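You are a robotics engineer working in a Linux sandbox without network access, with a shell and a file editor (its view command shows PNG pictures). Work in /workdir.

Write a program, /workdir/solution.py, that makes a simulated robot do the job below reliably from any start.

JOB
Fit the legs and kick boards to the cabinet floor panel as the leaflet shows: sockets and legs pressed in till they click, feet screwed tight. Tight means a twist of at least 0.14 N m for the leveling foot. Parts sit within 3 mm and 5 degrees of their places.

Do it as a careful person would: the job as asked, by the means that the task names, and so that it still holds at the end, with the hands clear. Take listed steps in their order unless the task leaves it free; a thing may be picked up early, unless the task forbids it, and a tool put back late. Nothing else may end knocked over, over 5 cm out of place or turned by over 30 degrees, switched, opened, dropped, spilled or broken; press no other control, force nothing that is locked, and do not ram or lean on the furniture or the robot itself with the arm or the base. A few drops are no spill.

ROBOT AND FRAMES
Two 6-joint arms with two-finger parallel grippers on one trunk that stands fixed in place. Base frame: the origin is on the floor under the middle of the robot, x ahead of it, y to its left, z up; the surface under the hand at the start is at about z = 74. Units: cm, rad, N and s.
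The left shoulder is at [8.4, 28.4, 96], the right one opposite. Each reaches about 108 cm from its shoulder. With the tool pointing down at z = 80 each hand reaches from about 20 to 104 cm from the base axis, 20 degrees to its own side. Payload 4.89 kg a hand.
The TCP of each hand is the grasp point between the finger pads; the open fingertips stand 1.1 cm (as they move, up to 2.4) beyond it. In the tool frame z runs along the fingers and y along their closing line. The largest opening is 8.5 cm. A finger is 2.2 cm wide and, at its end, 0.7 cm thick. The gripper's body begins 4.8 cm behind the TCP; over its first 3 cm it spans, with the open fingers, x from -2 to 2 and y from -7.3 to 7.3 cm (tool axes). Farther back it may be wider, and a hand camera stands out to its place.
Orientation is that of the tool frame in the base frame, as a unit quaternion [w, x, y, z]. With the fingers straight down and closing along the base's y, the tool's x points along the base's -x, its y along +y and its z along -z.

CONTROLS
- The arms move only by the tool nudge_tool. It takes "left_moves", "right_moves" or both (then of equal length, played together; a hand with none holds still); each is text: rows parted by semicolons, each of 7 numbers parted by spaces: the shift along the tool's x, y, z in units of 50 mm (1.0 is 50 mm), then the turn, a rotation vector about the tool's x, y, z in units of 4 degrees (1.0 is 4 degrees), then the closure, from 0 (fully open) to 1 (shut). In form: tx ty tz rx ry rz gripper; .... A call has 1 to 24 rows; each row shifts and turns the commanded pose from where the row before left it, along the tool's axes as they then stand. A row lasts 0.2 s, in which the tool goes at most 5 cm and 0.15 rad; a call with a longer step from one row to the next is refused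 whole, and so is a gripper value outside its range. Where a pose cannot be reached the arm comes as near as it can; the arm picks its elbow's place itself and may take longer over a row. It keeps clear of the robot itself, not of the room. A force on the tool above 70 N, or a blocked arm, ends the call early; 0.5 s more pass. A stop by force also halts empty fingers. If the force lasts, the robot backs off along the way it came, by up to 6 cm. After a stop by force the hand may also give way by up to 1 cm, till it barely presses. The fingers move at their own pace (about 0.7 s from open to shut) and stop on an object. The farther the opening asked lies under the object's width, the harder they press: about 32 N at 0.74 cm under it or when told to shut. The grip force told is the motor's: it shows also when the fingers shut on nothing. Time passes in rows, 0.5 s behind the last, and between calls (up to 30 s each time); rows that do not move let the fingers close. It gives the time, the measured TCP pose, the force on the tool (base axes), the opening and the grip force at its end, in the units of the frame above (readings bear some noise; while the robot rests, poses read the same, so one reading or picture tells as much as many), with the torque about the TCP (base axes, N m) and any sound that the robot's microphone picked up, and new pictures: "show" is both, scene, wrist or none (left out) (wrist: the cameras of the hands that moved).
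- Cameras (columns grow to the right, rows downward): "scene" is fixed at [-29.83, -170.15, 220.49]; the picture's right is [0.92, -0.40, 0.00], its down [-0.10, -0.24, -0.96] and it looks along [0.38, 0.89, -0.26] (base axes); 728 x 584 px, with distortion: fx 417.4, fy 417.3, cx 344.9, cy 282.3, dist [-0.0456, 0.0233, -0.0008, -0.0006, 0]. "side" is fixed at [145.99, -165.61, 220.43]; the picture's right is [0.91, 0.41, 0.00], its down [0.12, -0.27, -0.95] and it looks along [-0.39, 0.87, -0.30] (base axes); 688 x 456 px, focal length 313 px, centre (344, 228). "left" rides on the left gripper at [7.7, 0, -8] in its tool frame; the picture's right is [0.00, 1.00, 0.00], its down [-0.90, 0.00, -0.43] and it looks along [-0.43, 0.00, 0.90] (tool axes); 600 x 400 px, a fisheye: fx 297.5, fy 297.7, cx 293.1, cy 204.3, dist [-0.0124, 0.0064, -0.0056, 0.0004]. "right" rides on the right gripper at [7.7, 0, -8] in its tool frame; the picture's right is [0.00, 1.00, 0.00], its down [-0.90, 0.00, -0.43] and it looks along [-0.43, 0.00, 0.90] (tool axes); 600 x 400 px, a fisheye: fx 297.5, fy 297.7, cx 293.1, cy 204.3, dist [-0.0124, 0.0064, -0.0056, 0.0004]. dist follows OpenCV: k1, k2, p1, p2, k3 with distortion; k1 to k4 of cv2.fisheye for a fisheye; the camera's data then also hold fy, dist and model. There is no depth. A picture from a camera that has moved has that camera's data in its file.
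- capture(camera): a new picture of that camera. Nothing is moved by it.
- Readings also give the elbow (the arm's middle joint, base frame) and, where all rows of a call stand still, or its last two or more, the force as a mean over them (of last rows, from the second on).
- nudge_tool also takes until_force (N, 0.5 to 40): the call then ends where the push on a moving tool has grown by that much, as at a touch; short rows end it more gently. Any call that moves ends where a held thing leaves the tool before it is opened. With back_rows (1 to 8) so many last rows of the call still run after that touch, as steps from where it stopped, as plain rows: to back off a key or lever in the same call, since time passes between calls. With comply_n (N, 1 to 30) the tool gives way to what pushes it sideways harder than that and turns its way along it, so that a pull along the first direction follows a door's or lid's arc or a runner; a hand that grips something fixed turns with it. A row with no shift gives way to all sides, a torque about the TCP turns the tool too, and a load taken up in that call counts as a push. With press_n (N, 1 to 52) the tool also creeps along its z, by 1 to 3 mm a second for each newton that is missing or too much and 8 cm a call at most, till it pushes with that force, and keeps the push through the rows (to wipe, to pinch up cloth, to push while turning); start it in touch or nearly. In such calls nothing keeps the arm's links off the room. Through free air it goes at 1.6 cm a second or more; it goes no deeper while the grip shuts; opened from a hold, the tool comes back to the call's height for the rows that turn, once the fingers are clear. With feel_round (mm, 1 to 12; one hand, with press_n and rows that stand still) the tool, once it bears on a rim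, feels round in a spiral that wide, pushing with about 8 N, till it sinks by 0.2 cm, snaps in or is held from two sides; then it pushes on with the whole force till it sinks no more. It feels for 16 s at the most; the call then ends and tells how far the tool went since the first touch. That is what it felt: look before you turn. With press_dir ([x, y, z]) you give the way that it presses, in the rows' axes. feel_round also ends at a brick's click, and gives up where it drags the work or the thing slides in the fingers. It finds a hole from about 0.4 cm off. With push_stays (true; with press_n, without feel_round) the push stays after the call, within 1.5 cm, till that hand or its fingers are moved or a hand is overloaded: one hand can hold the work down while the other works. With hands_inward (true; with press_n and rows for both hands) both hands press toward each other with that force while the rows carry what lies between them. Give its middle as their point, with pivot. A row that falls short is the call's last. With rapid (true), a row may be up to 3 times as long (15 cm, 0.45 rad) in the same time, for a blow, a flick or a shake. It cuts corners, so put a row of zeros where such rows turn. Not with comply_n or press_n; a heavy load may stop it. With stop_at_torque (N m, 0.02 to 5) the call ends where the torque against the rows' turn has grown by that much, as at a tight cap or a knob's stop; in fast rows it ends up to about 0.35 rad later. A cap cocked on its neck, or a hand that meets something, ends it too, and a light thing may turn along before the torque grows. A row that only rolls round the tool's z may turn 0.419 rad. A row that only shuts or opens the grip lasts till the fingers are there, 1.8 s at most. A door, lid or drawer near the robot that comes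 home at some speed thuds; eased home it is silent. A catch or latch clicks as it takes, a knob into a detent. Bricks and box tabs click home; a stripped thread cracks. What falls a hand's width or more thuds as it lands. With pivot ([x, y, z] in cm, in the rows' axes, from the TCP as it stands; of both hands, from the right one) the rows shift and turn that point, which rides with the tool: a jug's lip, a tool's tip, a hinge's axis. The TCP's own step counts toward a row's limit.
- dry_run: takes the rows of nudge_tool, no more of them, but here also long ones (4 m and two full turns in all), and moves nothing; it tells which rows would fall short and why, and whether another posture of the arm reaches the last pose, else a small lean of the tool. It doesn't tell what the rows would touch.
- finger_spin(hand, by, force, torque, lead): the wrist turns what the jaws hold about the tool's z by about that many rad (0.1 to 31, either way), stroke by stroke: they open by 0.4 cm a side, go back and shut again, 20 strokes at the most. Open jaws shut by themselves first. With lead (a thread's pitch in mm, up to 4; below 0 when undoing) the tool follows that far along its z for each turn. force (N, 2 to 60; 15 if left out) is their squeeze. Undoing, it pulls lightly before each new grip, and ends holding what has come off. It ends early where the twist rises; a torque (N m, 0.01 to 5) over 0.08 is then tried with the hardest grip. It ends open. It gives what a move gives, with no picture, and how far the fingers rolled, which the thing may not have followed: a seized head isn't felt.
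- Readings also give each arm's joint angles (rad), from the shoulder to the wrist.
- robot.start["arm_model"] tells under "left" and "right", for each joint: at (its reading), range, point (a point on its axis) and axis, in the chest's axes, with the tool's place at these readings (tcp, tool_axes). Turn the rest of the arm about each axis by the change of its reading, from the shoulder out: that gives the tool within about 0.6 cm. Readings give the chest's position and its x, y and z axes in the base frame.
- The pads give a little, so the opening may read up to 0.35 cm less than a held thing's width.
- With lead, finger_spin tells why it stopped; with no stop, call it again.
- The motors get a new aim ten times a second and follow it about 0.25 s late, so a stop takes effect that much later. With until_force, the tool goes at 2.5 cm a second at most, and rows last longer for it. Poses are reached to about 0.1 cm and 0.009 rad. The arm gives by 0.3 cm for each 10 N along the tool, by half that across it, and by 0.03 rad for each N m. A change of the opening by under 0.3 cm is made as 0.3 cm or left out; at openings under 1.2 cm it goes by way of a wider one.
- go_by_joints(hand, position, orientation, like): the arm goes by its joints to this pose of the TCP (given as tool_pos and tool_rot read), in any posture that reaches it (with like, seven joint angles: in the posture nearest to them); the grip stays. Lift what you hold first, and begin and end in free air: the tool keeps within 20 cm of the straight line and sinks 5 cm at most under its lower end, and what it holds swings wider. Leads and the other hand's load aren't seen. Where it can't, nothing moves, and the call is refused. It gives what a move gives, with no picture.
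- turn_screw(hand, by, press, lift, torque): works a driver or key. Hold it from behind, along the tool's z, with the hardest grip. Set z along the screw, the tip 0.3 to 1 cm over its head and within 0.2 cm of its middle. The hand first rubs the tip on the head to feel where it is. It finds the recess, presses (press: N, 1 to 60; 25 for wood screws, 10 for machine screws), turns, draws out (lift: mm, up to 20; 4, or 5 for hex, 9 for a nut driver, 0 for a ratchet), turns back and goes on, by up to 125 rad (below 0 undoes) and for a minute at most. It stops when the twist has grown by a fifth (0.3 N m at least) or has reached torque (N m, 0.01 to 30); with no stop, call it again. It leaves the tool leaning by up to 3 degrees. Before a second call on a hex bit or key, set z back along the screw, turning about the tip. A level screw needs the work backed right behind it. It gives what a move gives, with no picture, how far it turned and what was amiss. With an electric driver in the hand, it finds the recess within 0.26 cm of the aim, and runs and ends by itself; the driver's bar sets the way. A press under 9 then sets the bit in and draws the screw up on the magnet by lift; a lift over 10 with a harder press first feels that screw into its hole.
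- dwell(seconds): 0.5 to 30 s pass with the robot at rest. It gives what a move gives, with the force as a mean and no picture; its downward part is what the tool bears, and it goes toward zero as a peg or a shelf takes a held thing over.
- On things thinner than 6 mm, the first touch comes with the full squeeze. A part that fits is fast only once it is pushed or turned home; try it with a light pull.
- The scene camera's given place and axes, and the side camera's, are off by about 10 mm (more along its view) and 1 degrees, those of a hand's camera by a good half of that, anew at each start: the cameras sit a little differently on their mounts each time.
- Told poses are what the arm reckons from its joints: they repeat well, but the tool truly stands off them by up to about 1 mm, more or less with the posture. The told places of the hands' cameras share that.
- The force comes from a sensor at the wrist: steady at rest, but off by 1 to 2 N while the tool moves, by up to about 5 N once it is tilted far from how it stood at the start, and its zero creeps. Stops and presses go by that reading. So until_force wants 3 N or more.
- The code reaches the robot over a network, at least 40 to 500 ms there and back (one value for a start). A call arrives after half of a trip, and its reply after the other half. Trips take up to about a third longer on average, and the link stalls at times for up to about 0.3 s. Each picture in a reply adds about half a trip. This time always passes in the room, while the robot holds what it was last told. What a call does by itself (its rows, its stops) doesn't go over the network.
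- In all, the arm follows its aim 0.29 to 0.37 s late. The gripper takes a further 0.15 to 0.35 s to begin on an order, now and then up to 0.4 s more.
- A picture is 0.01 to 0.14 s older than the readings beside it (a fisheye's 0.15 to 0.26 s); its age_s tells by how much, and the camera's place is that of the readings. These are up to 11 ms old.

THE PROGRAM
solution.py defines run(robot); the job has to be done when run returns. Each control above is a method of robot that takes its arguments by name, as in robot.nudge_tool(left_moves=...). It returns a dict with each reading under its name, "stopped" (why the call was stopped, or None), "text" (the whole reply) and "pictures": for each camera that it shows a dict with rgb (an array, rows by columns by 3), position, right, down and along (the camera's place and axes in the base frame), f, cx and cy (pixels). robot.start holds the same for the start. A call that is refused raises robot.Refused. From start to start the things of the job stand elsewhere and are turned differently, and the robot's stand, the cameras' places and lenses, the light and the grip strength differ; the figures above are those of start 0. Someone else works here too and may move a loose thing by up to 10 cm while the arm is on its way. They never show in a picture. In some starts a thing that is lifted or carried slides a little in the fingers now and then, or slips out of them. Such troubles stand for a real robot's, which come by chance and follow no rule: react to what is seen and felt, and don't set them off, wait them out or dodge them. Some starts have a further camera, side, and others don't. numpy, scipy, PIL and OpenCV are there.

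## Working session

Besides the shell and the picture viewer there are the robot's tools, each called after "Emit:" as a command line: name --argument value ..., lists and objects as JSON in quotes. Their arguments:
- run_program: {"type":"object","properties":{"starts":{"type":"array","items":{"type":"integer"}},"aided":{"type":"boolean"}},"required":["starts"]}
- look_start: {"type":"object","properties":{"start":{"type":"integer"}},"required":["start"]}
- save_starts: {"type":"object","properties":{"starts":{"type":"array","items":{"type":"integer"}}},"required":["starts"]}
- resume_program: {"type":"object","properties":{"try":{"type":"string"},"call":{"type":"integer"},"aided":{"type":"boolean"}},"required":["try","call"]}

Start 0 reads:
clock: 0.0
left_tool_pos: [63.29, 38.33, 98.94]
left_tool_rot: [0.0, 0.0, 1.0, 0.0]
left_contact_force: [0.0, 0.0, 0.0]
left_wrist_torque: [0.0, 0.0, 0.0]
left_finger_gap: 8.51
left_grasp_force: 0.0
left_joint angles: [-0.173, 0.22, 0.0, 1.724, 1.944, 1.571, -0.173]
left_elbow: [15.3, 42.9, 137.5]
right_tool_pos: [60.11, -22.45, 108.64]
right_tool_rot: [0.0, -0.001, 1.0, 0.0]
right_contact_force: [0.0, 0.0, 0.0]
right_wrist_torque: [0.0, 0.0, 0.0]
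right_finger_gap: 8.51
right_grasp_force: 0.1
right_joint angles: [0.112, 0.166, 0.0, 1.534, 1.702, 1.571, 0.11]
right_elbow: [12.9, -40.5, 137.87]
chest position: [-0.0, 0.01, 96.01]
chest axes: [[1.0, -0.0002, 0.0], [0.0002, 1.0, 0.0], [0.0, 0.0, 1.0]]
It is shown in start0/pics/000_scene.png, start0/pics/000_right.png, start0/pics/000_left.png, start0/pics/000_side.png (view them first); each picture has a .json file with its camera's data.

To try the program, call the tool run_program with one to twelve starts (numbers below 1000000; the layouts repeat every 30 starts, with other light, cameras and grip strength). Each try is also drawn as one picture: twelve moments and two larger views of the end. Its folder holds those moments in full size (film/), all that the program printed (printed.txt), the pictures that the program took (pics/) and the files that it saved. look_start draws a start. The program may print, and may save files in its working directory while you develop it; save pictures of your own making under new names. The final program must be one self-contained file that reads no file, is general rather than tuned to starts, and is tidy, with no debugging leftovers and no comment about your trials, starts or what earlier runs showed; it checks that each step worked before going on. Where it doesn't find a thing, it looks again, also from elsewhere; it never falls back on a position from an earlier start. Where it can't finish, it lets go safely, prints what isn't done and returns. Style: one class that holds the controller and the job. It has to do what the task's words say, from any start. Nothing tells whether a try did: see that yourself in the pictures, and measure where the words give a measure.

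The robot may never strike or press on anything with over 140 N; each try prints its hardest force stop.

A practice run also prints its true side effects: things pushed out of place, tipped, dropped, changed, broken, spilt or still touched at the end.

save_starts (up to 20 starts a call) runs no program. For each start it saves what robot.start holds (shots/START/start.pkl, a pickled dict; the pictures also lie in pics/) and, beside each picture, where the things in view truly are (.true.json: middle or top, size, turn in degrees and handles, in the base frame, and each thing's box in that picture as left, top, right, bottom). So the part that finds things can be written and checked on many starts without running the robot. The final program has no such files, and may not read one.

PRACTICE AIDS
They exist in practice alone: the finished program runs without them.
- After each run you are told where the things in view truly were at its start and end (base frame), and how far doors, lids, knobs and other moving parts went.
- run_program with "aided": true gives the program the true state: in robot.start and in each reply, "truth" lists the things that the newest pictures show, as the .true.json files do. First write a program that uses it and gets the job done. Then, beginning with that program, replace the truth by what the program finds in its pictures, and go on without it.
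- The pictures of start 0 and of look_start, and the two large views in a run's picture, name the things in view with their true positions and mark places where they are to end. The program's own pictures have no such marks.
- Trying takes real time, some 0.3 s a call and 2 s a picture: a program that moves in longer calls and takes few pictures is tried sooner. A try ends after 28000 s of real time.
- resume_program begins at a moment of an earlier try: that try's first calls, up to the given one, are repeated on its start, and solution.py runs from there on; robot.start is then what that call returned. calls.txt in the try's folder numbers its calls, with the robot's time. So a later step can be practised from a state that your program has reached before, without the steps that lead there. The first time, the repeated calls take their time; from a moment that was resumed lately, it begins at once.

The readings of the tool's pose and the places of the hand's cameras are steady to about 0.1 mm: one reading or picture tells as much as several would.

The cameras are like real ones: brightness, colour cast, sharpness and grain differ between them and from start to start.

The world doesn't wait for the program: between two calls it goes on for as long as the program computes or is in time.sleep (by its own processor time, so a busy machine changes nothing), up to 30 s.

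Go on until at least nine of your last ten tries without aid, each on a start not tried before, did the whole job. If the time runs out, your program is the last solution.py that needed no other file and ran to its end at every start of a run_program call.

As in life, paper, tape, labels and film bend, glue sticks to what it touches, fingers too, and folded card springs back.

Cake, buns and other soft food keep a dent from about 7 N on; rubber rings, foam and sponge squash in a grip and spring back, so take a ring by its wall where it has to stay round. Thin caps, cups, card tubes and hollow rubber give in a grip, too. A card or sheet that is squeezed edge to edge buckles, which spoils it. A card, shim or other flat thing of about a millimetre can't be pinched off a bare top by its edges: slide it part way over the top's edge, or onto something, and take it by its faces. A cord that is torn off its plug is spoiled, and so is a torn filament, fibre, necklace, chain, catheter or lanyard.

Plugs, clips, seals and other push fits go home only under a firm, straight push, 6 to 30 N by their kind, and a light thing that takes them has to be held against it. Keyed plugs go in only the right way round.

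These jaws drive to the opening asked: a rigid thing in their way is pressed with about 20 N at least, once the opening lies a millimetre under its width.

```bash
cd /workdir; ls -laR . | head -50; for f in start0/pics/*.json; do echo $f; cat $f; echo; done; nproc; free -g; python3 -c "import cv2, numpy, scipy; print(cv2.__version__, numpy.__version__, scipy.__version__)"; pip list 2>/dev/null
```

```text
.:
total 16
drwxr-xr-x  4 agent agent 4096 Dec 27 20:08 .
drwxr-xr-x 22 root  root  4096 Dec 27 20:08 ..
drwxr-xr-x  2 agent agent 4096 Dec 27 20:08 pics
drwxr-xr-x  3 agent agent 4096 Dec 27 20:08 start0

./pics:
total 8
drwxr-xr-x 2 agent agent 4096 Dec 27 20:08 .
drwxr-xr-x 4 agent agent 4096 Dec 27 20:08 ..

./start0:
total 12
drwxr-xr-x 3 agent agent 4096 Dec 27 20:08 .
drwxr-xr-x 4 agent agent 4096 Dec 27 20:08 ..
drwxr-xr-x 2 agent agent 4096 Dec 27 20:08 pics

./start0/pics:
total 1816
drwxr-xr-x 2 agent agent   4096 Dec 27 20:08 .
drwxr-xr-x 3 agent agent   4096 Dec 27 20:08 ..
-rw-r--r-- 1 agent agent    269 Jan  1  1970 000_left.json
-rw-r--r-- 1 agent agent 391831 Jan  1  1970 000_left.png
-rw-r--r-- 1 agent agent    273 Jan  1  1970 000_right.json
-rw-r--r-- 1 agent agent 351313 Jan  1  1970 000_right.png
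-rw-r--r-- 1 agent agent    278 Jan  1  1970 000_scene.json
-rw-r--r-- 1 agent agent 564733 Jan  1  1970 000_scene.png
-rw-r--r-- 1 agent agent    196 Jan  1  1970 000_side.json
-rw-r--r-- 1 agent agent 521494 Jan  1  1970 000_side.png
start0/pics/000_left.json
{"position": [55.63, 38.39, 106.98], "right": [0.0015, 1.0, -0.0009], "down": [0.903, -0.001, 0.4297], "along": [0.4297, -0.0014, -0.903], "f": 297.5, "cx": 293.1, "cy": 204.3, "fy": 297.7, "dist": [-0.0124, 0.0064, -0.0056, 0.0004], "model": "fisheye", "age_s": 0.232}
start0/pics/000_right.json
{"position": [52.39, -22.44, 116.64], "right": [-0.0004, 1.0, -0.0008], "down": [0.9026, 0.0007, 0.4303], "along": [0.4303, -0.0006, -0.9026], "f": 297.5, "cx": 293.1, "cy": 204.3, "fy": 297.7, "dist": [-0.0124, 0.0064, -0.0056, 0.0004], "model": "fisheye", "age_s": 0.248}
start0/pics/000_scene.json
{"position": [-29.83, -170.15, 220.49], "right": [0.9187, -0.395, 0.0], "down": [-0.1037, -0.2411, -0.9649], "along": [0.3811, 0.8865, -0.2625], "f": 417.4, "cx": 344.9, "cy": 282.3, "fy": 417.3, "dist": [-0.0456, 0.0233, -0.0008, -0.0006, 0], "model": "radial", "age_s": 0.032}
start0/pics/000_side.json
{"position": [145.99, -165.61, 220.43], "right": [0.9123, 0.4095, 0.0], "down": [0.1233, -0.2747, -0.9536], "along": [-0.3905, 0.87, -0.3011], "f": 312.7, "cx": 344.0, "cy": 228.0, "age_s": 0.027}
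2
               total        used        free      shared  buff/cache   available
Mem:               3           0           3           0           0           3
Swap:              0           0           0
4.12.0 2.3.5 1.16.1
```

View /workdir/start0/pics/000_scene.png

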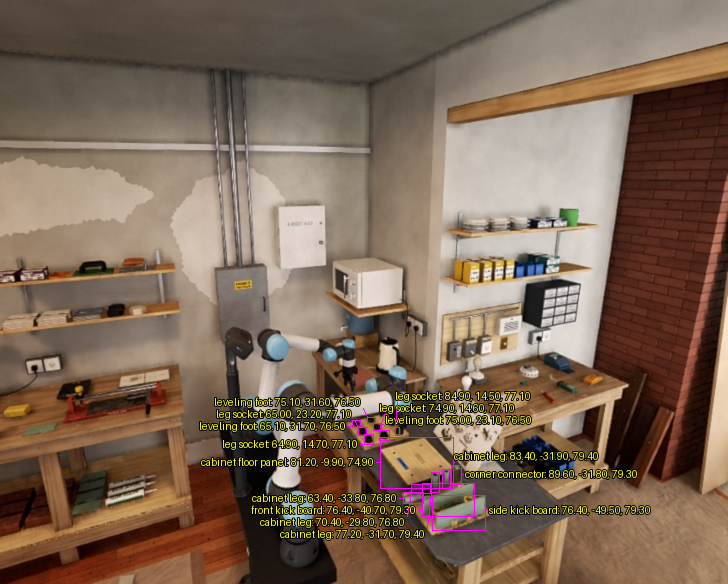

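View /workdir/start0/pics/000_right.png

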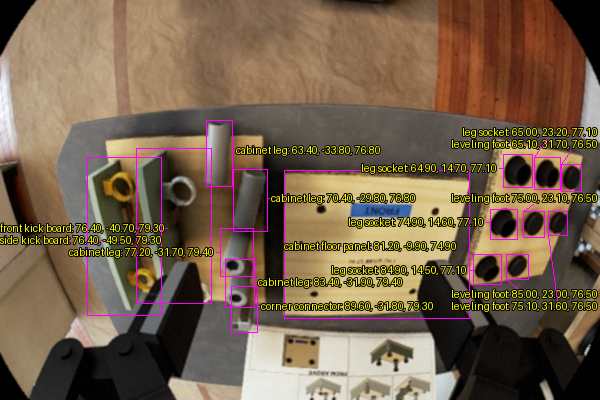

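View /workdir/start0/pics/000_left.png

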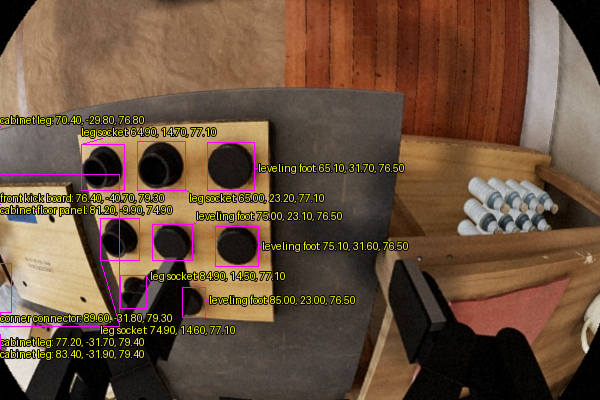

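View /workdir/start0/pics/000_side.png

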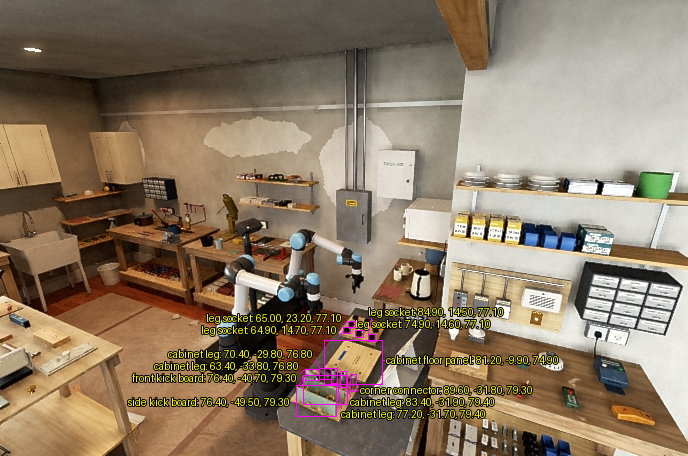

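Emit:
save_starts --starts '[0,1,2,3,4,5,6,7,8,9,10,11,12,13,14,15,16,17,18,19]'

```text
shots/0: start.pkl, pics/000_scene.true.json, pics/000_right.true.json, pics/000_left.true.json, pics/000_side.true.json
shots/1: start.pkl, pics/000_scene.true.json, pics/000_right.true.json, pics/000_left.true.json, pics/000_side.true.json
shots/2: start.pkl, pics/000_scene.true.json, pics/000_right.true.json, pics/000_left.true.json, pics/000_side.true.json
shots/3: start.pkl, pics/000_scene.true.json, pics/000_right.true.json, pics/000_left.true.json, pics/000_side.true.json
shots/4: start.pkl, pics/000_scene.true.json, pics/000_right.true.json, pics/000_left.true.json, pics/000_side.true.json
shots/5: start.pkl, pics/000_scene.true.json, pics/000_right.true.json, pics/000_left.true.json, pics/000_side.true.json
shots/6: start.pkl, pics/000_scene.true.json, pics/000_right.true.json, pics/000_left.true.json, pics/000_side.true.json
shots/7: start.pkl, pics/000_scene.true.json, pics/000_right.true.json, pics/000_left.true.json
shots/8: start.pkl, pics/000_scene.true.json, pics/000_right.true.json, pics/000_left.true.json, pics/000_side.true.json
shots/9: start.pkl, pics/000_scene.true.json, pics/000_right.true.json, pics/000_left.true.json, pics/000_side.true.json
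shots/10: start.pkl, pics/000_scene.true.json, pics/000_right.true.json, pics/000_left.true.json, pics/000_side.true.json
shots/11: start.pkl, pics/000_scene.true.json, pics/000_right.true.json, pics/000_left.true.json, pics/000_side.true.json
shots/12: start.pkl, pics/000_scene.true.json, pics/000_right.true.json, pics/000_left.true.json, pics/000_side.true.json
shots/13: start.pkl, pics/000_scene.true.json, pics/000_right.true.json, pics/000_left.true.json, pics/000_side.true.json
shots/14: start.pkl, pics/000_scene.true.json, pics/000_right.true.json, pics/000_left.true.json, pics/000_side.true.json
shots/15: start.pkl, pics/000_scene.true.json, pics/000_right.true.json, pics/000_left.true.json, pics/000_side.true.json
shots/16: start.pkl, pics/000_scene.true.json, pics/000_right.true.json, pics/000_left.true.json
shots/17: start.pkl, pics/000_scene.true.json, pics/000_right.true.json, pics/000_left.true.json, pics/000_side.true.json
shots/18: start.pkl, pics/000_scene.true.json, pics/000_right.true.json, pics/000_left.true.json, pics/000_side.true.json
shots/19: start.pkl, pics/000_scene.true.json, pics/000_right.true.json, pics/000_left.true.json
```

Emit:
save_starts --starts '[20,21,22,23,24,25,26,27,28,29]'

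```text
shots/20: start.pkl, pics/000_scene.true.json, pics/000_right.true.json, pics/000_left.true.json
shots/21: start.pkl, pics/000_scene.true.json, pics/000_right.true.json, pics/000_left.true.json, pics/000_side.true.json
shots/22: start.pkl, pics/000_scene.true.json, pics/000_right.true.json, pics/000_left.true.json
shots/23: start.pkl, pics/000_scene.true.json, pics/000_right.true.json, pics/000_left.true.json, pics/000_side.true.json
shots/24: start.pkl, pics/000_scene.true.json, pics/000_right.true.json, pics/000_left.true.json
shots/25: start.pkl, pics/000_scene.true.json, pics/000_right.true.json, pics/000_left.true.json, pics/000_side.true.json
shots/26: start.pkl, pics/000_scene.true.json, pics/000_right.true.json, pics/000_left.true.json, pics/000_side.true.json
shots/27: start.pkl, pics/000_scene.true.json, pics/000_right.true.json, pics/000_left.true.json
shots/28: start.pkl, pics/000_scene.true.json, pics/000_right.true.json, pics/000_left.true.json
shots/29: start.pkl, pics/000_scene.true.json, pics/000_right.true.json, pics/000_left.true.json, pics/000_side.true.json
```

```bash
cd /workdir; ls shots/0 shots/0/pics; cat shots/0/pics/000_right.true.json; echo; python3 -c "
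import pickle
d=pickle.load(open('shots/0/start.pkl','rb'))
for k,v in d.items():
    if k=='pictures':
        for c,p in v.items(): print(c,{a:(b if a!='rgb' else b.shape) for a,b in p.items()})
    else: print(k,repr(v))
"
```

```text
shots/0:
pics
start.pkl

shots/0/pics:
000_left.json
000_left.png
000_left.true.json
000_right.json
000_right.png
000_right.true.json
000_scene.json
000_scene.png
000_scene.true.json
000_side.json
000_side.png
000_side.true.json
{"time_s": 0.0, "things": [{"name": "cabinet floor panel", "centre": [81.2, -9.9, 74.9], "size": [30.0, 28.0, 1.8], "yaw": -92.0, "tilt": 0, "foot_top_z": [74.0, 75.8], "box": [284, 170, 469, 318]}, {"name": "front kick board", "centre": [76.4, -40.7, 79.3], "size": [26.9, 6.4, 8.2], "yaw": -2.0, "tilt": 0, "foot_top_z": [75.2, 83.4], "box": [136, 148, 211, 303]}, {"name": "side kick board", "centre": [76.4, -49.5, 79.3], "size": [24.9, 6.4, 8.2], "yaw": -2.0, "tilt": 0, "foot_top_z": [75.2, 83.4], "box": [87, 157, 161, 315]}, {"name": "corner connector", "centre": [89.6, -31.8, 79.3], "size": [3.1, 3.1, 8.2], "yaw": 87.0, "tilt": 0, "foot_top_z": [75.2, 83.4], "box": [231, 286, 257, 332]}, {"name": "leg socket", "centre": [64.9, 14.7, 77.1], "size": [5.4, 5.4, 3.8], "yaw": -91.0, "tilt": 0, "foot_top_z": [75.2, 79.0], "box": [503, 154, 532, 187]}, {"name": "cabinet leg", "centre": [63.4, -33.8, 76.8], "size": [3.2, 3.2, 8.5], "yaw": -147.0, "tilt": 90, "foot_top_z": [75.2, 78.4], "box": [206, 120, 232, 186]}, {"name": "leveling foot", "centre": [75.0, 23.1, 76.5], "size": [4.8, 4.8, 3.8], "yaw": -91.0, "tilt": 0, "foot_top_z": [74.6, 78.3], "box": [523, 211, 544, 237]}, {"name": "leg socket", "centre": [74.9, 14.6, 77.1], "size": [5.4, 5.4, 3.8], "yaw": -91.0, "tilt": 0, "foot_top_z": [75.2, 79.0], "box": [490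, 209, 517, 239]}, {"name": "cabinet leg", "centre": [70.4, -29.8, 76.8], "size": [3.2, 3.2, 8.5], "yaw": -167.0, "tilt": 90, "foot_top_z": [75.2, 78.4], "box": [233, 169, 267, 231]}, {"name": "leveling foot", "centre": [85.0, 23.0, 76.5], "size": [4.8, 4.8, 3.8], "yaw": -91.0, "tilt": 0, "foot_top_z": [74.6, 78.3], "box": [506, 254, 528, 279]}, {"name": "leg socket", "centre": [84.9, 14.5, 77.1], "size": [5.4, 5.4, 3.8], "yaw": -91.0, "tilt": 0, "foot_top_z": [75.2, 79.0], "box": [473, 254, 501, 284]}, {"name": "cabinet leg", "centre": [77.2, -31.7, 79.4], "size": [3.2, 3.2, 8.5], "yaw": -92.0, "tilt": 0, "foot_top_z": [75.2, 83.7], "box": [220, 228, 253, 276]}, {"name": "leveling foot", "centre": [65.1, 31.7, 76.5], "size": [4.8, 4.8, 3.8], "yaw": -91.0, "tilt": 0, "foot_top_z": [74.6, 78.3], "box": [561, 164, 581, 191]}, {"name": "leg socket", "centre": [65.0, 23.2, 77.1], "size": [5.4, 5.4, 3.8], "yaw": -91.0, "tilt": 0, "foot_top_z": [75.2, 79.0], "box": [534, 157, 560, 189]}, {"name": "cabinet leg", "centre": [83.4, -31.9, 79.4], "size": [3.2, 3.2, 8.5], "yaw": -92.0, "tilt": 0, "foot_top_z": [75.2, 83.7], "box": [225, 259, 254, 307]}, {"name": "leveling foot", "centre": [75.1, 31.6, 76.5], "size": [4.8, 4.8, 3.8], "yaw": -91.0, "tilt": 0, "foot_top_z": [74.6, 78.3], "box": [548, 211, 567, 235]}]}
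stopped None
text 'clock: 0.0\nleft_tool_pos: [63.29, 38.33, 98.94]\nleft_tool_rot: [0.0, 0.0, 1.0, 0.0]\nleft_contact_force: [0.0, 0.0, 0.0]\nleft_wrist_torque: [0.0, 0.0, 0.0]\nleft_finger_gap: 8.51\nleft_grasp_force: 0.0\nleft_joint angles: [-0.173, 0.22, 0.0, 1.724, 1.944, 1.571, -0.173]\nleft_elbow: [15.3, 42.9, 137.5]\nright_tool_pos: [60.11, -22.45, 108.64]\nright_tool_rot: [0.0, -0.001, 1.0, 0.0]\nright_contact_force: [0.0, 0.0, 0.0]\nright_wrist_torque: [0.0, 0.0, 0.0]\nright_finger_gap: 8.51\nright_grasp_force: 0.1\nright_joint angles: [0.112, 0.166, 0.0, 1.534, 1.702, 1.571, 0.11]\nright_elbow: [12.9, -40.5, 137.87]\nchest position: [-0.0, 0.01, 96.01]\nchest axes: [[1.0, -0.0002, 0.0], [0.0002, 1.0, 0.0], [0.0, 0.0, 1.0]]'
clock 0.0
left_tool_pos [63.29, 38.33, 98.94]
left_tool_rot [0.0, 0.0, 1.0, 0.0]
left_contact_force [0.0, 0.0, 0.0]
left_wrist_torque [0.0, 0.0, 0.0]
left_finger_gap 8.51
left_grasp_force 0.0
left_joint angles [-0.173, 0.22, 0.0, 1.724, 1.944, 1.571, -0.173]
left_elbow [15.3, 42.9, 137.5]
right_tool_pos [60.11, -22.45, 108.64]
right_tool_rot [0.0, -0.001, 1.0, 0.0]
right_contact_force [0.0, 0.0, 0.0]
right_wrist_torque [0.0, 0.0, 0.0]
right_finger_gap 8.51
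right_grasp_force 0.1
right_joint angles [0.112, 0.166, 0.0, 1.534, 1.702, 1.571, 0.11]
right_elbow [12.9, -40.5, 137.87]
chest position [-0.0, 0.01, 96.01]
chest axes [[1.0, -0.0002, 0.0], [0.0002, 1.0, 0.0], [0.0, 0.0, 1.0]]
scene {'position': array([ -29.83, -170.15,  220.49]), 'right': array([ 0.9187, -0.395 ,  0.    ]), 'down': array([-0.1037, -0.2411, -0.9649]), 'along': array([ 0.3811,  0.8865, -0.2625]), 'f': 417.4, 'cx': 344.9, 'cy': 282.3, 'fy': 417.3, 'dist': array([-0.0456,  0.0233, -0.0008, -0.0006,  0.    ]), 'model': 'radial', 'age_s': 0.032, 'rgb': (584, 728, 3)}
right {'position': array([ 52.39, -22.44, 116.64]), 'right': array([-4.e-04,  1.e+00, -8.e-04]), 'down': array([9.026e-01, 7.000e-04, 4.303e-01]), 'along': array([ 4.303e-01, -6.000e-04, -9.026e-01]), 'f': 297.5, 'cx': 293.1, 'cy': 204.3, 'fy': 297.7, 'dist': array([-0.0124,  0.0064, -0.0056,  0.0004]), 'model': 'fisheye', 'age_s': 0.248, 'rgb': (400, 600, 3)}
left {'position': array([ 55.63,  38.39, 106.98]), 'right': array([ 1.5e-03,  1.0e+00, -9.0e-04]), 'down': array([ 0.903 , -0.001 ,  0.4297]), 'along': array([ 0.4297, -0.0014, -0.903 ]), 'f': 297.5, 'cx': 293.1, 'cy': 204.3, 'fy': 297.7, 'dist': array([-0.0124,  0.0064, -0.0056,  0.0004]), 'model': 'fisheye', 'age_s': 0.232, 'rgb': (400, 600, 3)}
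side {'position': array([ 145.99, -165.61,  220.43]), 'right': array([0.9123, 0.4095, 0.    ]), 'down': array([ 0.1233, -0.2747, -0.9536]), 'along': array([-0.3905,  0.87  , -0.3011]), 'f': 312.7, 'cx': 344.0, 'cy': 228.0, 'age_s': 0.027, 'rgb': (456, 688, 3)}
arm_model {'left': {'at': [-0.17226, 0.22061, 0.0, 1.72386, 1.94482, 1.57097, -0.17261], 'range': [[-2.96706, 2.96706], [-1.65806, 1.95477], [0.0, 0.0], [0.03491, 2.86234], [-1.15192, 4.76475], [-2.96706, 2.96706], [-3.05433, 3.05433]], 'point': [[6.0, 42.0, 0.0], [8.37, 28.4, 0.0], [8.37, 28.4, 0.0], [15.29, 42.9, 41.47], [51.24, 49.16, 27.15], [53.42, 36.65, 27.15], [63.27, 38.36, 17.16]], 'axis': [[0.0, 0.0, -1.0], [-0.1714, 0.9852, 0.0], [0.0, 0.0, 0.0], [-0.1714, 0.9852, 0.0], [0.1714, -0.9852, 0.0], [0.9852, 0.1714, 0.0002], [-0.0002, -0.0001, 1.0]], 'slides': [False, False, False, False, False, False, False], 'tcp': [63.27, 38.37, 2.95], 'tool_axes': [[-1.0, 0.0004, -0.0002], [0.0004, 1.0, 0.0001], [0.0002, 0.0001, -1.0]]}, 'right': {'at': [0.1117, 0.1665, 0.0, 1.53432, 1.7017, 1.5708, 0.1103], 'range': [[-2.96706, 2.96706], [-1.65806, 1.95477], [0.0, 0.0], [0.03491, 2.86234], [-1.15192, 4.76475], [-2.96706, 2.96706], [-3.05433, 3.05433]], 'point': [[6.0, -42.0, 0.0], [4.46, -28.29, 0.0], [4.46, -28.29, 0.0], [12.92, -40.52, 41.91], [51.55, -36.19, 36.83], [50.14, -23.57, 36.83], [60.08, -22.45, 26.83]], 'axis': [[0.0, 0.0, 1.0], [-0.1115, 0.9938, 0.0], [0.0, 0.0, 0.0], [-0.1115, 0.9938, 0.0], [0.1115, -0.9938, 0.0], [-0.9938, -0.1115, -0.0008], [0.0008, 0.0001, -1.0]], 'slides': [False, False, False, False, False, False, False], 'tcp': [60.09, -22.45, 12.63], 'tool_axes': [[-1.0, -0.0014, -0.0008], [-0.0014, 1.0, 0.0001], [0.0008, 0.0001, -1.0]]}}
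```

```bash
cd /workdir; mkdir -p dev view; cat > dev/summ.py <<'E'
import json,glob,pickle
for s in range(30):
    d=pickle.load(open(f'shots/{s}/start.pkl','rb'))
    th={}
    for f in glob.glob(f'shots/{s}/pics/*.true.json'):
        for t in json.load(open(f))['things']:
            th[(t['name'],tuple(t['centre']))]=t
    print('==',s,d['left_tool_pos'],d['right_tool_pos'],d['left_tool_rot'],d['right_tool_rot'],d['chest position'],list(d['pictures']))
    for k in sorted(th):
        t=th[k]
        print('   ',t['name'],t['centre'],t['size'],t['yaw'],t['tilt'],t['foot_top_z'],{a:b for a,b in t.items() if a not in('name','centre','size','yaw','tilt','foot_top_z','box')} or '')
E
python3 dev/summ.py > view/summ.txt; head -130 view/summ.txt
```

```text
== 0 [63.29, 38.33, 98.94] [60.11, -22.45, 108.64] [0.0, 0.0, 1.0, 0.0] [0.0, -0.001, 1.0, 0.0] [-0.0, 0.01, 96.01] ['scene', 'right', 'left', 'side']
    cabinet floor panel [81.2, -9.9, 74.9] [30.0, 28.0, 1.8] -92.0 0 [74.0, 75.8] 
    cabinet leg [63.4, -33.8, 76.8] [3.2, 3.2, 8.5] -147.0 90 [75.2, 78.4] 
    cabinet leg [70.4, -29.8, 76.8] [3.2, 3.2, 8.5] -167.0 90 [75.2, 78.4] 
    cabinet leg [77.2, -31.7, 79.4] [3.2, 3.2, 8.5] -92.0 0 [75.2, 83.7] 
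    cabinet leg [83.4, -31.9, 79.4] [3.2, 3.2, 8.5] -92.0 0 [75.2, 83.7] 
    corner connector [89.6, -31.8, 79.3] [3.1, 3.1, 8.2] 87.0 0 [75.2, 83.4] 
    front kick board [76.4, -40.7, 79.3] [26.9, 6.4, 8.2] -2.0 0 [75.2, 83.4] 
    leg socket [64.9, 14.7, 77.1] [5.4, 5.4, 3.8] -91.0 0 [75.2, 79.0] 
    leg socket [65.0, 23.2, 77.1] [5.4, 5.4, 3.8] -91.0 0 [75.2, 79.0] 
    leg socket [74.9, 14.6, 77.1] [5.4, 5.4, 3.8] -91.0 0 [75.2, 79.0] 
    leg socket [84.9, 14.5, 77.1] [5.4, 5.4, 3.8] -91.0 0 [75.2, 79.0] 
    leveling foot [65.1, 31.7, 76.5] [4.8, 4.8, 3.8] -91.0 0 [74.6, 78.3] 
    leveling foot [75.0, 23.1, 76.5] [4.8, 4.8, 3.8] -91.0 0 [74.6, 78.3] 
    leveling foot [75.1, 31.6, 76.5] [4.8, 4.8, 3.8] -91.0 0 [74.6, 78.3] 
    leveling foot [85.0, 23.0, 76.5] [4.8, 4.8, 3.8] -91.0 0 [74.6, 78.3] 
    side kick board [76.4, -49.5, 79.3] [24.9, 6.4, 8.2] -2.0 0 [75.2, 83.4] 
== 1 [48.6, 27.99, 107.66] [52.92, -18.58, 106.94] [0.0, -0.002, 1.0, -0.002] [-0.001, 0.0, 1.0, 0.0] [-0.0, -0.01, 96.0] ['scene', 'right', 'left', 'side']
    cabinet floor panel [78.7, -8.8, 74.9] [30.0, 28.0, 1.8] -90.0 0 [74.0, 75.8] 
    cabinet leg [61.0, -24.3, 75.6] [3.2, 3.2, 8.5] -122.0 90 [74.0, 77.2] 
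    cabinet leg [71.4, -30.3, 79.4] [3.2, 3.2, 8.5] -90.0 0 [75.2, 83.7] 
    cabinet leg [77.6, -30.3, 79.4] [3.2, 3.2, 8.5] -90.0 0 [75.2, 83.7] 
    cabinet leg [83.8, -30.3, 79.4] [3.2, 3.2, 8.5] -90.0 0 [75.2, 83.7] 
    corner connector [89.8, -32.7, 79.3] [3.1, 3.1, 8.2] 156.0 0 [75.2, 83.4] 
    front kick board [77.1, -39.4, 79.3] [26.9, 6.4, 8.2] 0.0 0 [75.2, 83.4] 
    leg socket [60.8, 11.8, 76.0] [5.4, 5.4, 3.8] -124.0 32 [72.4, 79.6] 
    leg socket [67.2, 21.7, 77.1] [5.4, 5.4, 3.8] -90.0 0 [75.2, 79.0] 
    leg socket [77.2, 13.2, 77.1] [5.4, 5.4, 3.8] -90.0 0 [75.2, 79.0] 
    leg socket [87.2, 13.2, 77.1] [5.4, 5.4, 3.8] -90.0 0 [75.2, 79.0] 
    leveling foot [58.6, 31.8, 76.4] [4.8, 4.8, 3.8] -95.0 93 [73.5, 79.3] 
    leveling foot [77.2, 21.7, 76.5] [4.8, 4.8, 3.8] -90.0 0 [74.6, 78.3] 
    leveling foot [77.2, 30.2, 76.5] [4.8, 4.8, 3.8] -90.0 0 [74.6, 78.3] 
    leveling foot [87.2, 21.7, 76.5] [4.8, 4.8, 3.8] -90.0 0 [74.6, 78.3] 
    side kick board [77.4, -48.2, 79.3] [24.9, 6.4, 8.2] 0.0 0 [75.2, 83.4] 
== 2 [56.2, 24.91, 99.14] [64.96, -24.63, 107.79] [0.001, 0.0, 1.0, -0.001] [-0.001, -0.001, 1.0, 0.0] [-0.01, -0.02, 95.99] ['scene', 'right', 'left', 'side']
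    cabinet floor panel [79.2, -9.0, 74.9] [30.0, 28.0, 1.8] -94.0 0 [74.0, 75.8] 
    cabinet leg [61.1, -24.2, 75.6] [3.2, 3.2, 8.5] -100.0 89 [73.7, 77.6] 
    cabinet leg [66.3, -28.6, 76.8] [3.2, 3.2, 8.5] -47.0 90 [75.2, 78.4] 
    cabinet leg [71.7, -30.3, 76.8] [3.2, 3.2, 8.5] -73.0 90 [75.2, 78.4] 
    cabinet leg [86.1, -31.9, 76.8] [3.2, 3.2, 8.5] -165.0 90 [75.2, 78.4] 
    corner connector [97.7, -30.4, 75.5] [3.1, 3.1, 8.2] 93.0 90 [74.0, 77.0] 
    front kick board [75.4, -39.4, 79.3] [26.9, 6.4, 8.2] -4.0 0 [75.2, 83.4] 
    leg socket [60.7, 22.7, 76.0] [5.4, 5.4, 3.8] -46.0 31 [72.4, 79.6] 
    leg socket [67.2, 13.2, 77.1] [5.4, 5.4, 3.8] -90.0 0 [75.2, 79.0] 
    leg socket [77.2, 13.2, 77.1] [5.4, 5.4, 3.8] -90.0 0 [75.2, 79.0] 
    leg socket [87.2, 13.2, 77.1] [5.4, 5.4, 3.8] -90.0 0 [75.2, 79.0] 
    leveling foot [67.2, 30.2, 76.5] [4.8, 4.8, 3.8] -90.0 0 [74.6, 78.3] 
    leveling foot [77.2, 21.7, 76.5] [4.8, 4.8, 3.8] -90.0 0 [74.6, 78.3] 
    leveling foot [77.2, 30.2, 76.5] [4.8, 4.8, 3.8] -90.0 0 [74.6, 78.3] 
    leveling foot [87.2, 21.7, 76.5] [4.8, 4.8, 3.8] -90.0 0 [74.6, 78.3] 
    side kick board [75.1, -48.2, 79.3] [24.9, 6.4, 8.2] -4.0 0 [75.2, 83.4] 
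== 3 [54.21, 35.06, 101.71] [54.73, -12.03, 106.27] [0.0, 0.0, 1.0, 0.0] [0.001, 0.0, 1.0, 0.0] [-0.0, -0.0, 96.01] ['scene', 'right', 'left', 'side']
    cabinet floor panel [83.3, -7.9, 74.9] [30.0, 28.0, 1.8] -93.0 0 [74.0, 75.8] 
    cabinet leg [64.3, -33.4, 76.1] [3.2, 3.2, 8.5] -118.0 77 [73.1, 79.2] 
    cabinet leg [71.4, -29.0, 76.8] [3.2, 3.2, 8.5] 22.0 90 [74.8, 78.8] 
    cabinet leg [76.4, -30.3, 79.4] [3.2, 3.2, 8.5] -90.0 0 [75.2, 83.7] 
    cabinet leg [88.8, -30.3, 79.4] [3.2, 3.2, 8.5] -90.0 0 [75.2, 83.7] 
    corner connector [102.6, -28.7, 75.5] [3.1, 3.1, 8.2] -88.0 90 [74.0, 77.0] 
    front kick board [82.0, -39.4, 79.3] [26.9, 6.4, 8.2] 0.0 0 [75.2, 83.4] 
    leg socket [65.9, 16.5, 76.1] [5.4, 5.4, 3.8] 173.0 35 [72.9, 79.3] 
    leg socket [72.3, 23.0, 77.1] [5.4, 5.4, 3.8] -92.0 0 [75.2, 79.0] 
    leg socket [82.0, 14.2, 77.1] [5.4, 5.4, 3.8] -92.0 0 [75.2, 79.0] 
    leg socket [92.0, 13.9, 77.1] [5.4, 5.4, 3.8] -92.0 0 [75.2, 79.0] 
    leveling foot [72.5, 31.5, 76.5] [4.8, 4.8, 3.8] -92.0 0 [74.6, 78.3] 
    leveling foot [82.3, 22.7, 76.5] [4.8, 4.8, 3.8] -92.0 0 [74.6, 78.3] 
    leveling foot [82.5, 31.2, 76.5] [4.8, 4.8, 3.8] -92.0 0 [74.6, 78.3] 
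    leveling foot [92.3, 22.4, 76.5] [4.8, 4.8, 3.8] -92.0 0 [74.6, 78.3] 
    side kick board [82.3, -48.2, 79.3] [24.9, 6.4, 8.2] 0.0 0 [75.2, 83.4] 
== 4 [59.14, 31.75, 105.41] [60.75, -16.33, 108.67] [0.0, 0.0, 1.0, 0.0] [0.0, 0.0, 1.0, 0.0] [-0.01, 0.01, 96.01] ['scene', 'right', 'left', 'side']
    cabinet floor panel [78.7, -8.8, 74.9] [30.0, 28.0, 1.8] -90.0 0 [74.0, 75.8] 
    cabinet leg [60.7, -24.2, 75.6] [3.2, 3.2, 8.5] -110.0 90 [74.0, 77.2] 
    cabinet leg [62.8, -32.8, 76.8] [3.2, 3.2, 8.5] -153.0 90 [75.2, 78.4] 
    cabinet leg [73.9, -29.0, 76.8] [3.2, 3.2, 8.5] 78.0 90 [75.2, 78.4] 
    cabinet leg [83.8, -30.3, 79.4] [3.2, 3.2, 8.5] -90.0 0 [75.2, 83.7] 
    corner connector [90.3, -30.0, 79.3] [3.1, 3.1, 8.2] -90.0 0 [75.2, 83.4] 
    front kick board [77.0, -39.4, 79.3] [26.9, 6.4, 8.2] 0.0 0 [75.2, 83.4] 
    leg socket [59.0, 21.9, 75.9] [5.4, 5.4, 3.8] 4.0 30 [72.7, 79.2] 
    leg socket [67.2, 13.2, 77.1] [5.4, 5.4, 3.8] -90.0 0 [75.2, 79.0] 
    leg socket [77.2, 13.2, 77.1] [5.4, 5.4, 3.8] -90.0 0 [75.2, 79.0] 
    leg socket [87.2, 13.2, 77.1] [5.4, 5.4, 3.8] -90.0 0 [75.2, 79.0] 
    leveling foot [67.2, 30.2, 76.5] [4.8, 4.8, 3.8] -90.0 0 [74.6, 78.3] 
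    leveling foot [77.2, 21.7, 76.5] [4.8, 4.8, 3.8] -90.0 0 [74.6, 78.3] 
    leveling foot [77.2, 30.2, 76.5] [4.8, 4.8, 3.8] -90.0 0 [74.6, 78.3] 
    leveling foot [87.2, 21.7, 76.5] [4.8, 4.8, 3.8] -90.0 0 [74.6, 78.3] 
    side kick board [77.3, -48.2, 79.3] [24.9, 6.4, 8.2] 0.0 0 [75.2, 83.4] 
== 5 [58.28, 41.67, 99.71] [55.55, -7.32, 103.08] [0.0, 0.0, 1.0, 0.001] [0.0, 0.001, 1.0, 0.003] [-0.0, 0.0, 96.0] ['scene', 'right', 'left', 'side']
    cabinet floor panel [83.3, 2.0, 74.9] [30.0, 28.0, 1.8] -89.0 0 [74.0, 75.8] 
    cabinet leg [60.1, -20.8, 76.8] [3.2, 3.2, 8.5] -103.0 90 [74.9, 78.7] 
    cabinet leg [69.2, -20.7, 76.8] [3.2, 3.2, 8.5] -75.0 90 [74.9, 78.7] 
    cabinet leg [75.1, -21.9, 79.4] [3.2, 3.2, 8.5] -84.0 0 [75.2, 83.7] 
    cabinet leg [81.4, -19.7, 76.8] [3.2, 3.2, 8.5] -117.0 90 [75.0, 78.6] 
    corner connector [89.5, -21.0, 79.3] [3.1, 3.1, 8.2] -44.0 0 [75.2, 83.4] 
    front kick board [75.4, -31.0, 79.3] [26.9, 6.4, 8.2] 6.0 0 [75.2, 83.4] 
    leg socket [67.2, 23.2, 77.1] [5.4, 5.4, 3.8] -90.0 0 [75.2, 79.0] 
    leg socket [67.2, 31.7, 77.1] [5.4, 5.4, 3.8] -90.0 0 [75.2, 79.0] 
    leg socket [77.2, 23.2, 77.1] [5.4, 5.4, 3.8] -90.0 0 [75.2, 79.0] 
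    leg socket [87.2, 23.2, 77.1] [5.4, 5.4, 3.8] -90.0 0 [75.2, 79.0] 
    leveling foot [60.3, 39.9, 75.9] [4.8, 4.8, 3.8] 145.0 0 [74.0, 77.7] 
    leveling foot [77.2, 31.7, 76.5] [4.8, 4.8, 3.8] -90.0 0 [74.6, 78.3] 
    leveling foot [77.2, 40.2, 76.5] [4.8, 4.8, 3.8] -90.0 0 [74.6, 78.3] 
    leveling foot [87.2, 31.7, 76.5] [4.8, 4.8, 3.8] -90.0 0 [74.6, 78.3] 
    side kick board [76.6, -39.7, 79.3] [24.9, 6.4, 8.2] 6.0 0 [75.2, 83.4] 
== 6 [58.85, 31.16, 107.57] [60.39, -12.72, 106.47] [0.0, 0.0, 1.0, 0.001] [0.0, 0.0, 1.0, 0.0] [-0.02, 0.01, 96.0] ['scene', 'right', 'left', 'side']
    cabinet floor panel [78.0, -3.6, 74.9] [30.0, 28.0, 1.8] -90.0 0 [74.0, 75.8] 
    cabinet leg [59.1, -27.9, 76.1] [3.2, 3.2, 8.5] -141.0 75 [73.2, 79.0] 
    cabinet leg [65.4, -22.3, 76.8] [3.2, 3.2, 8.5] -78.0 90 [74.9, 78.7] 
    cabinet leg [77.6, -25.3, 79.4] [3.2, 3.2, 8.5] -90.0 0 [75.2, 83.7] 
    cabinet leg [82.5, -25.9, 76.8] [3.2, 3.2, 8.5] -16.0 90 [75.2, 78.4] 
    corner connector [95.7, -29.8, 75.5] [3.1, 3.1, 8.2] 162.0 90 [74.0, 77.0] 
    front kick board [77.0, -34.4, 79.3] [26.9, 6.4, 8.2] 0.0 0 [75.2, 83.4] 
    leg socket [60.6, 27.2, 76.0] [5.4, 5.4, 3.8] 124.0 33 [72.4, 79.7] 
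    leg socket [67.8, 18.0, 77.1] [5.4, 5.4, 3.8] -85.0 0 [75.2, 79.0] 
    leg socket [77.7, 18.8, 77.1] [5.4, 5.4, 3.8] -85.0 0 [75.2, 79.0] 
    leg socket [87.7, 19.7, 77.1] [5.4, 5.4, 3.8] -85.0 0 [75.2, 79.0] 
    leveling foot [66.3, 34.9, 76.5] [4.8, 4.8, 3.8] -85.0 0 [74.6, 78.3] 
    leveling foot [76.2, 35.8, 76.5] [4.8, 4.8, 3.8] -85.0 0 [74.6, 78.3] 
    leveling foot [77.0, 27.3, 76.5] [4.8, 4.8, 3.8] -85.0 0 [74.6, 78.3] 
    leveling foot [86.9, 28.2, 76.5] [4.8, 4.8, 3.8] -85.0 0 [74.6, 78.3] 
    side kick board [77.3, -43.2, 79.3] [24.9, 6.4, 8.2] 0.0 0 [75.2, 83.4] 
== 7 [57.15, 23.91, 108.01] [59.28, -18.11, 98.83] [0.001, 0.0, 1.0, 0.0] [0.0, 0.0, 1.0, 0.0] [0.0, 0.0, 95.99] ['scene', 'right', 'left']
    cabinet floor panel [79.7, -8.4, 74.9] [30.0, 28.0, 1.8] -89.0 0 [74.0, 75.8] 
    cabinet leg [59.0, -26.1, 75.6] [3.2, 3.2, 8.5] 180.0 90 [73.3, 77.8] 
    cabinet leg [67.7, -33.7, 76.8] [3.2, 3.2, 8.5] -121.0 90 [74.9, 78.7] 
    cabinet leg [71.6, -28.6, 76.8] [3.2, 3.2, 8.5] -130.0 90 [74.9, 78.7] 
    cabinet leg [78.3, -33.7, 76.8] [3.2, 3.2, 8.5] -17.0 90 [74.9, 78.7] 
    corner connector [89.6, -33.0, 79.3] [3.1, 3.1, 8.2] -95.0 0 [75.2, 83.4] 
    front kick board [75.6, -41.0, 79.3] [26.9, 6.4, 8.2] -5.0 0 [75.2, 83.4] 
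    leg socket [64.4, 12.7, 77.1] [5.4, 5.4, 3.8] -90.0 0 [75.2, 79.0] 
    leg socket [64.5, 21.2, 77.1] [5.4, 5.4, 3.8] -90.0 0 [75.2, 79.0] 
    leg socket [74.4, 12.6, 77.1] [5.4, 5.4, 3.8] -90.0 0 [75.2, 79.0] 
```

```bash
cd /workdir; cat > dev/mont.py <<'E'
import pickle,cv2,numpy as np,sys
for g in range(0,30,6):
    rows=[]
    for s in range(g,g+6):
        d=pickle.load(open(f'shots/{s}/start.pkl','rb'))
        im=np.hstack([d['pictures']['right']['rgb'],d['pictures']['left']['rgb']])[:,:,::-1].copy()
        cv2.putText(im,str(s),(10,30),0,1,(0,255,255),2)
        rows.append(im)
    cv2.imwrite(f'view/m{g}.png',np.vstack([np.hstack(rows[i:i+2]) for i in (0,2,4)]))
E
python3 dev/mont.py
```

```text
(no output)
```

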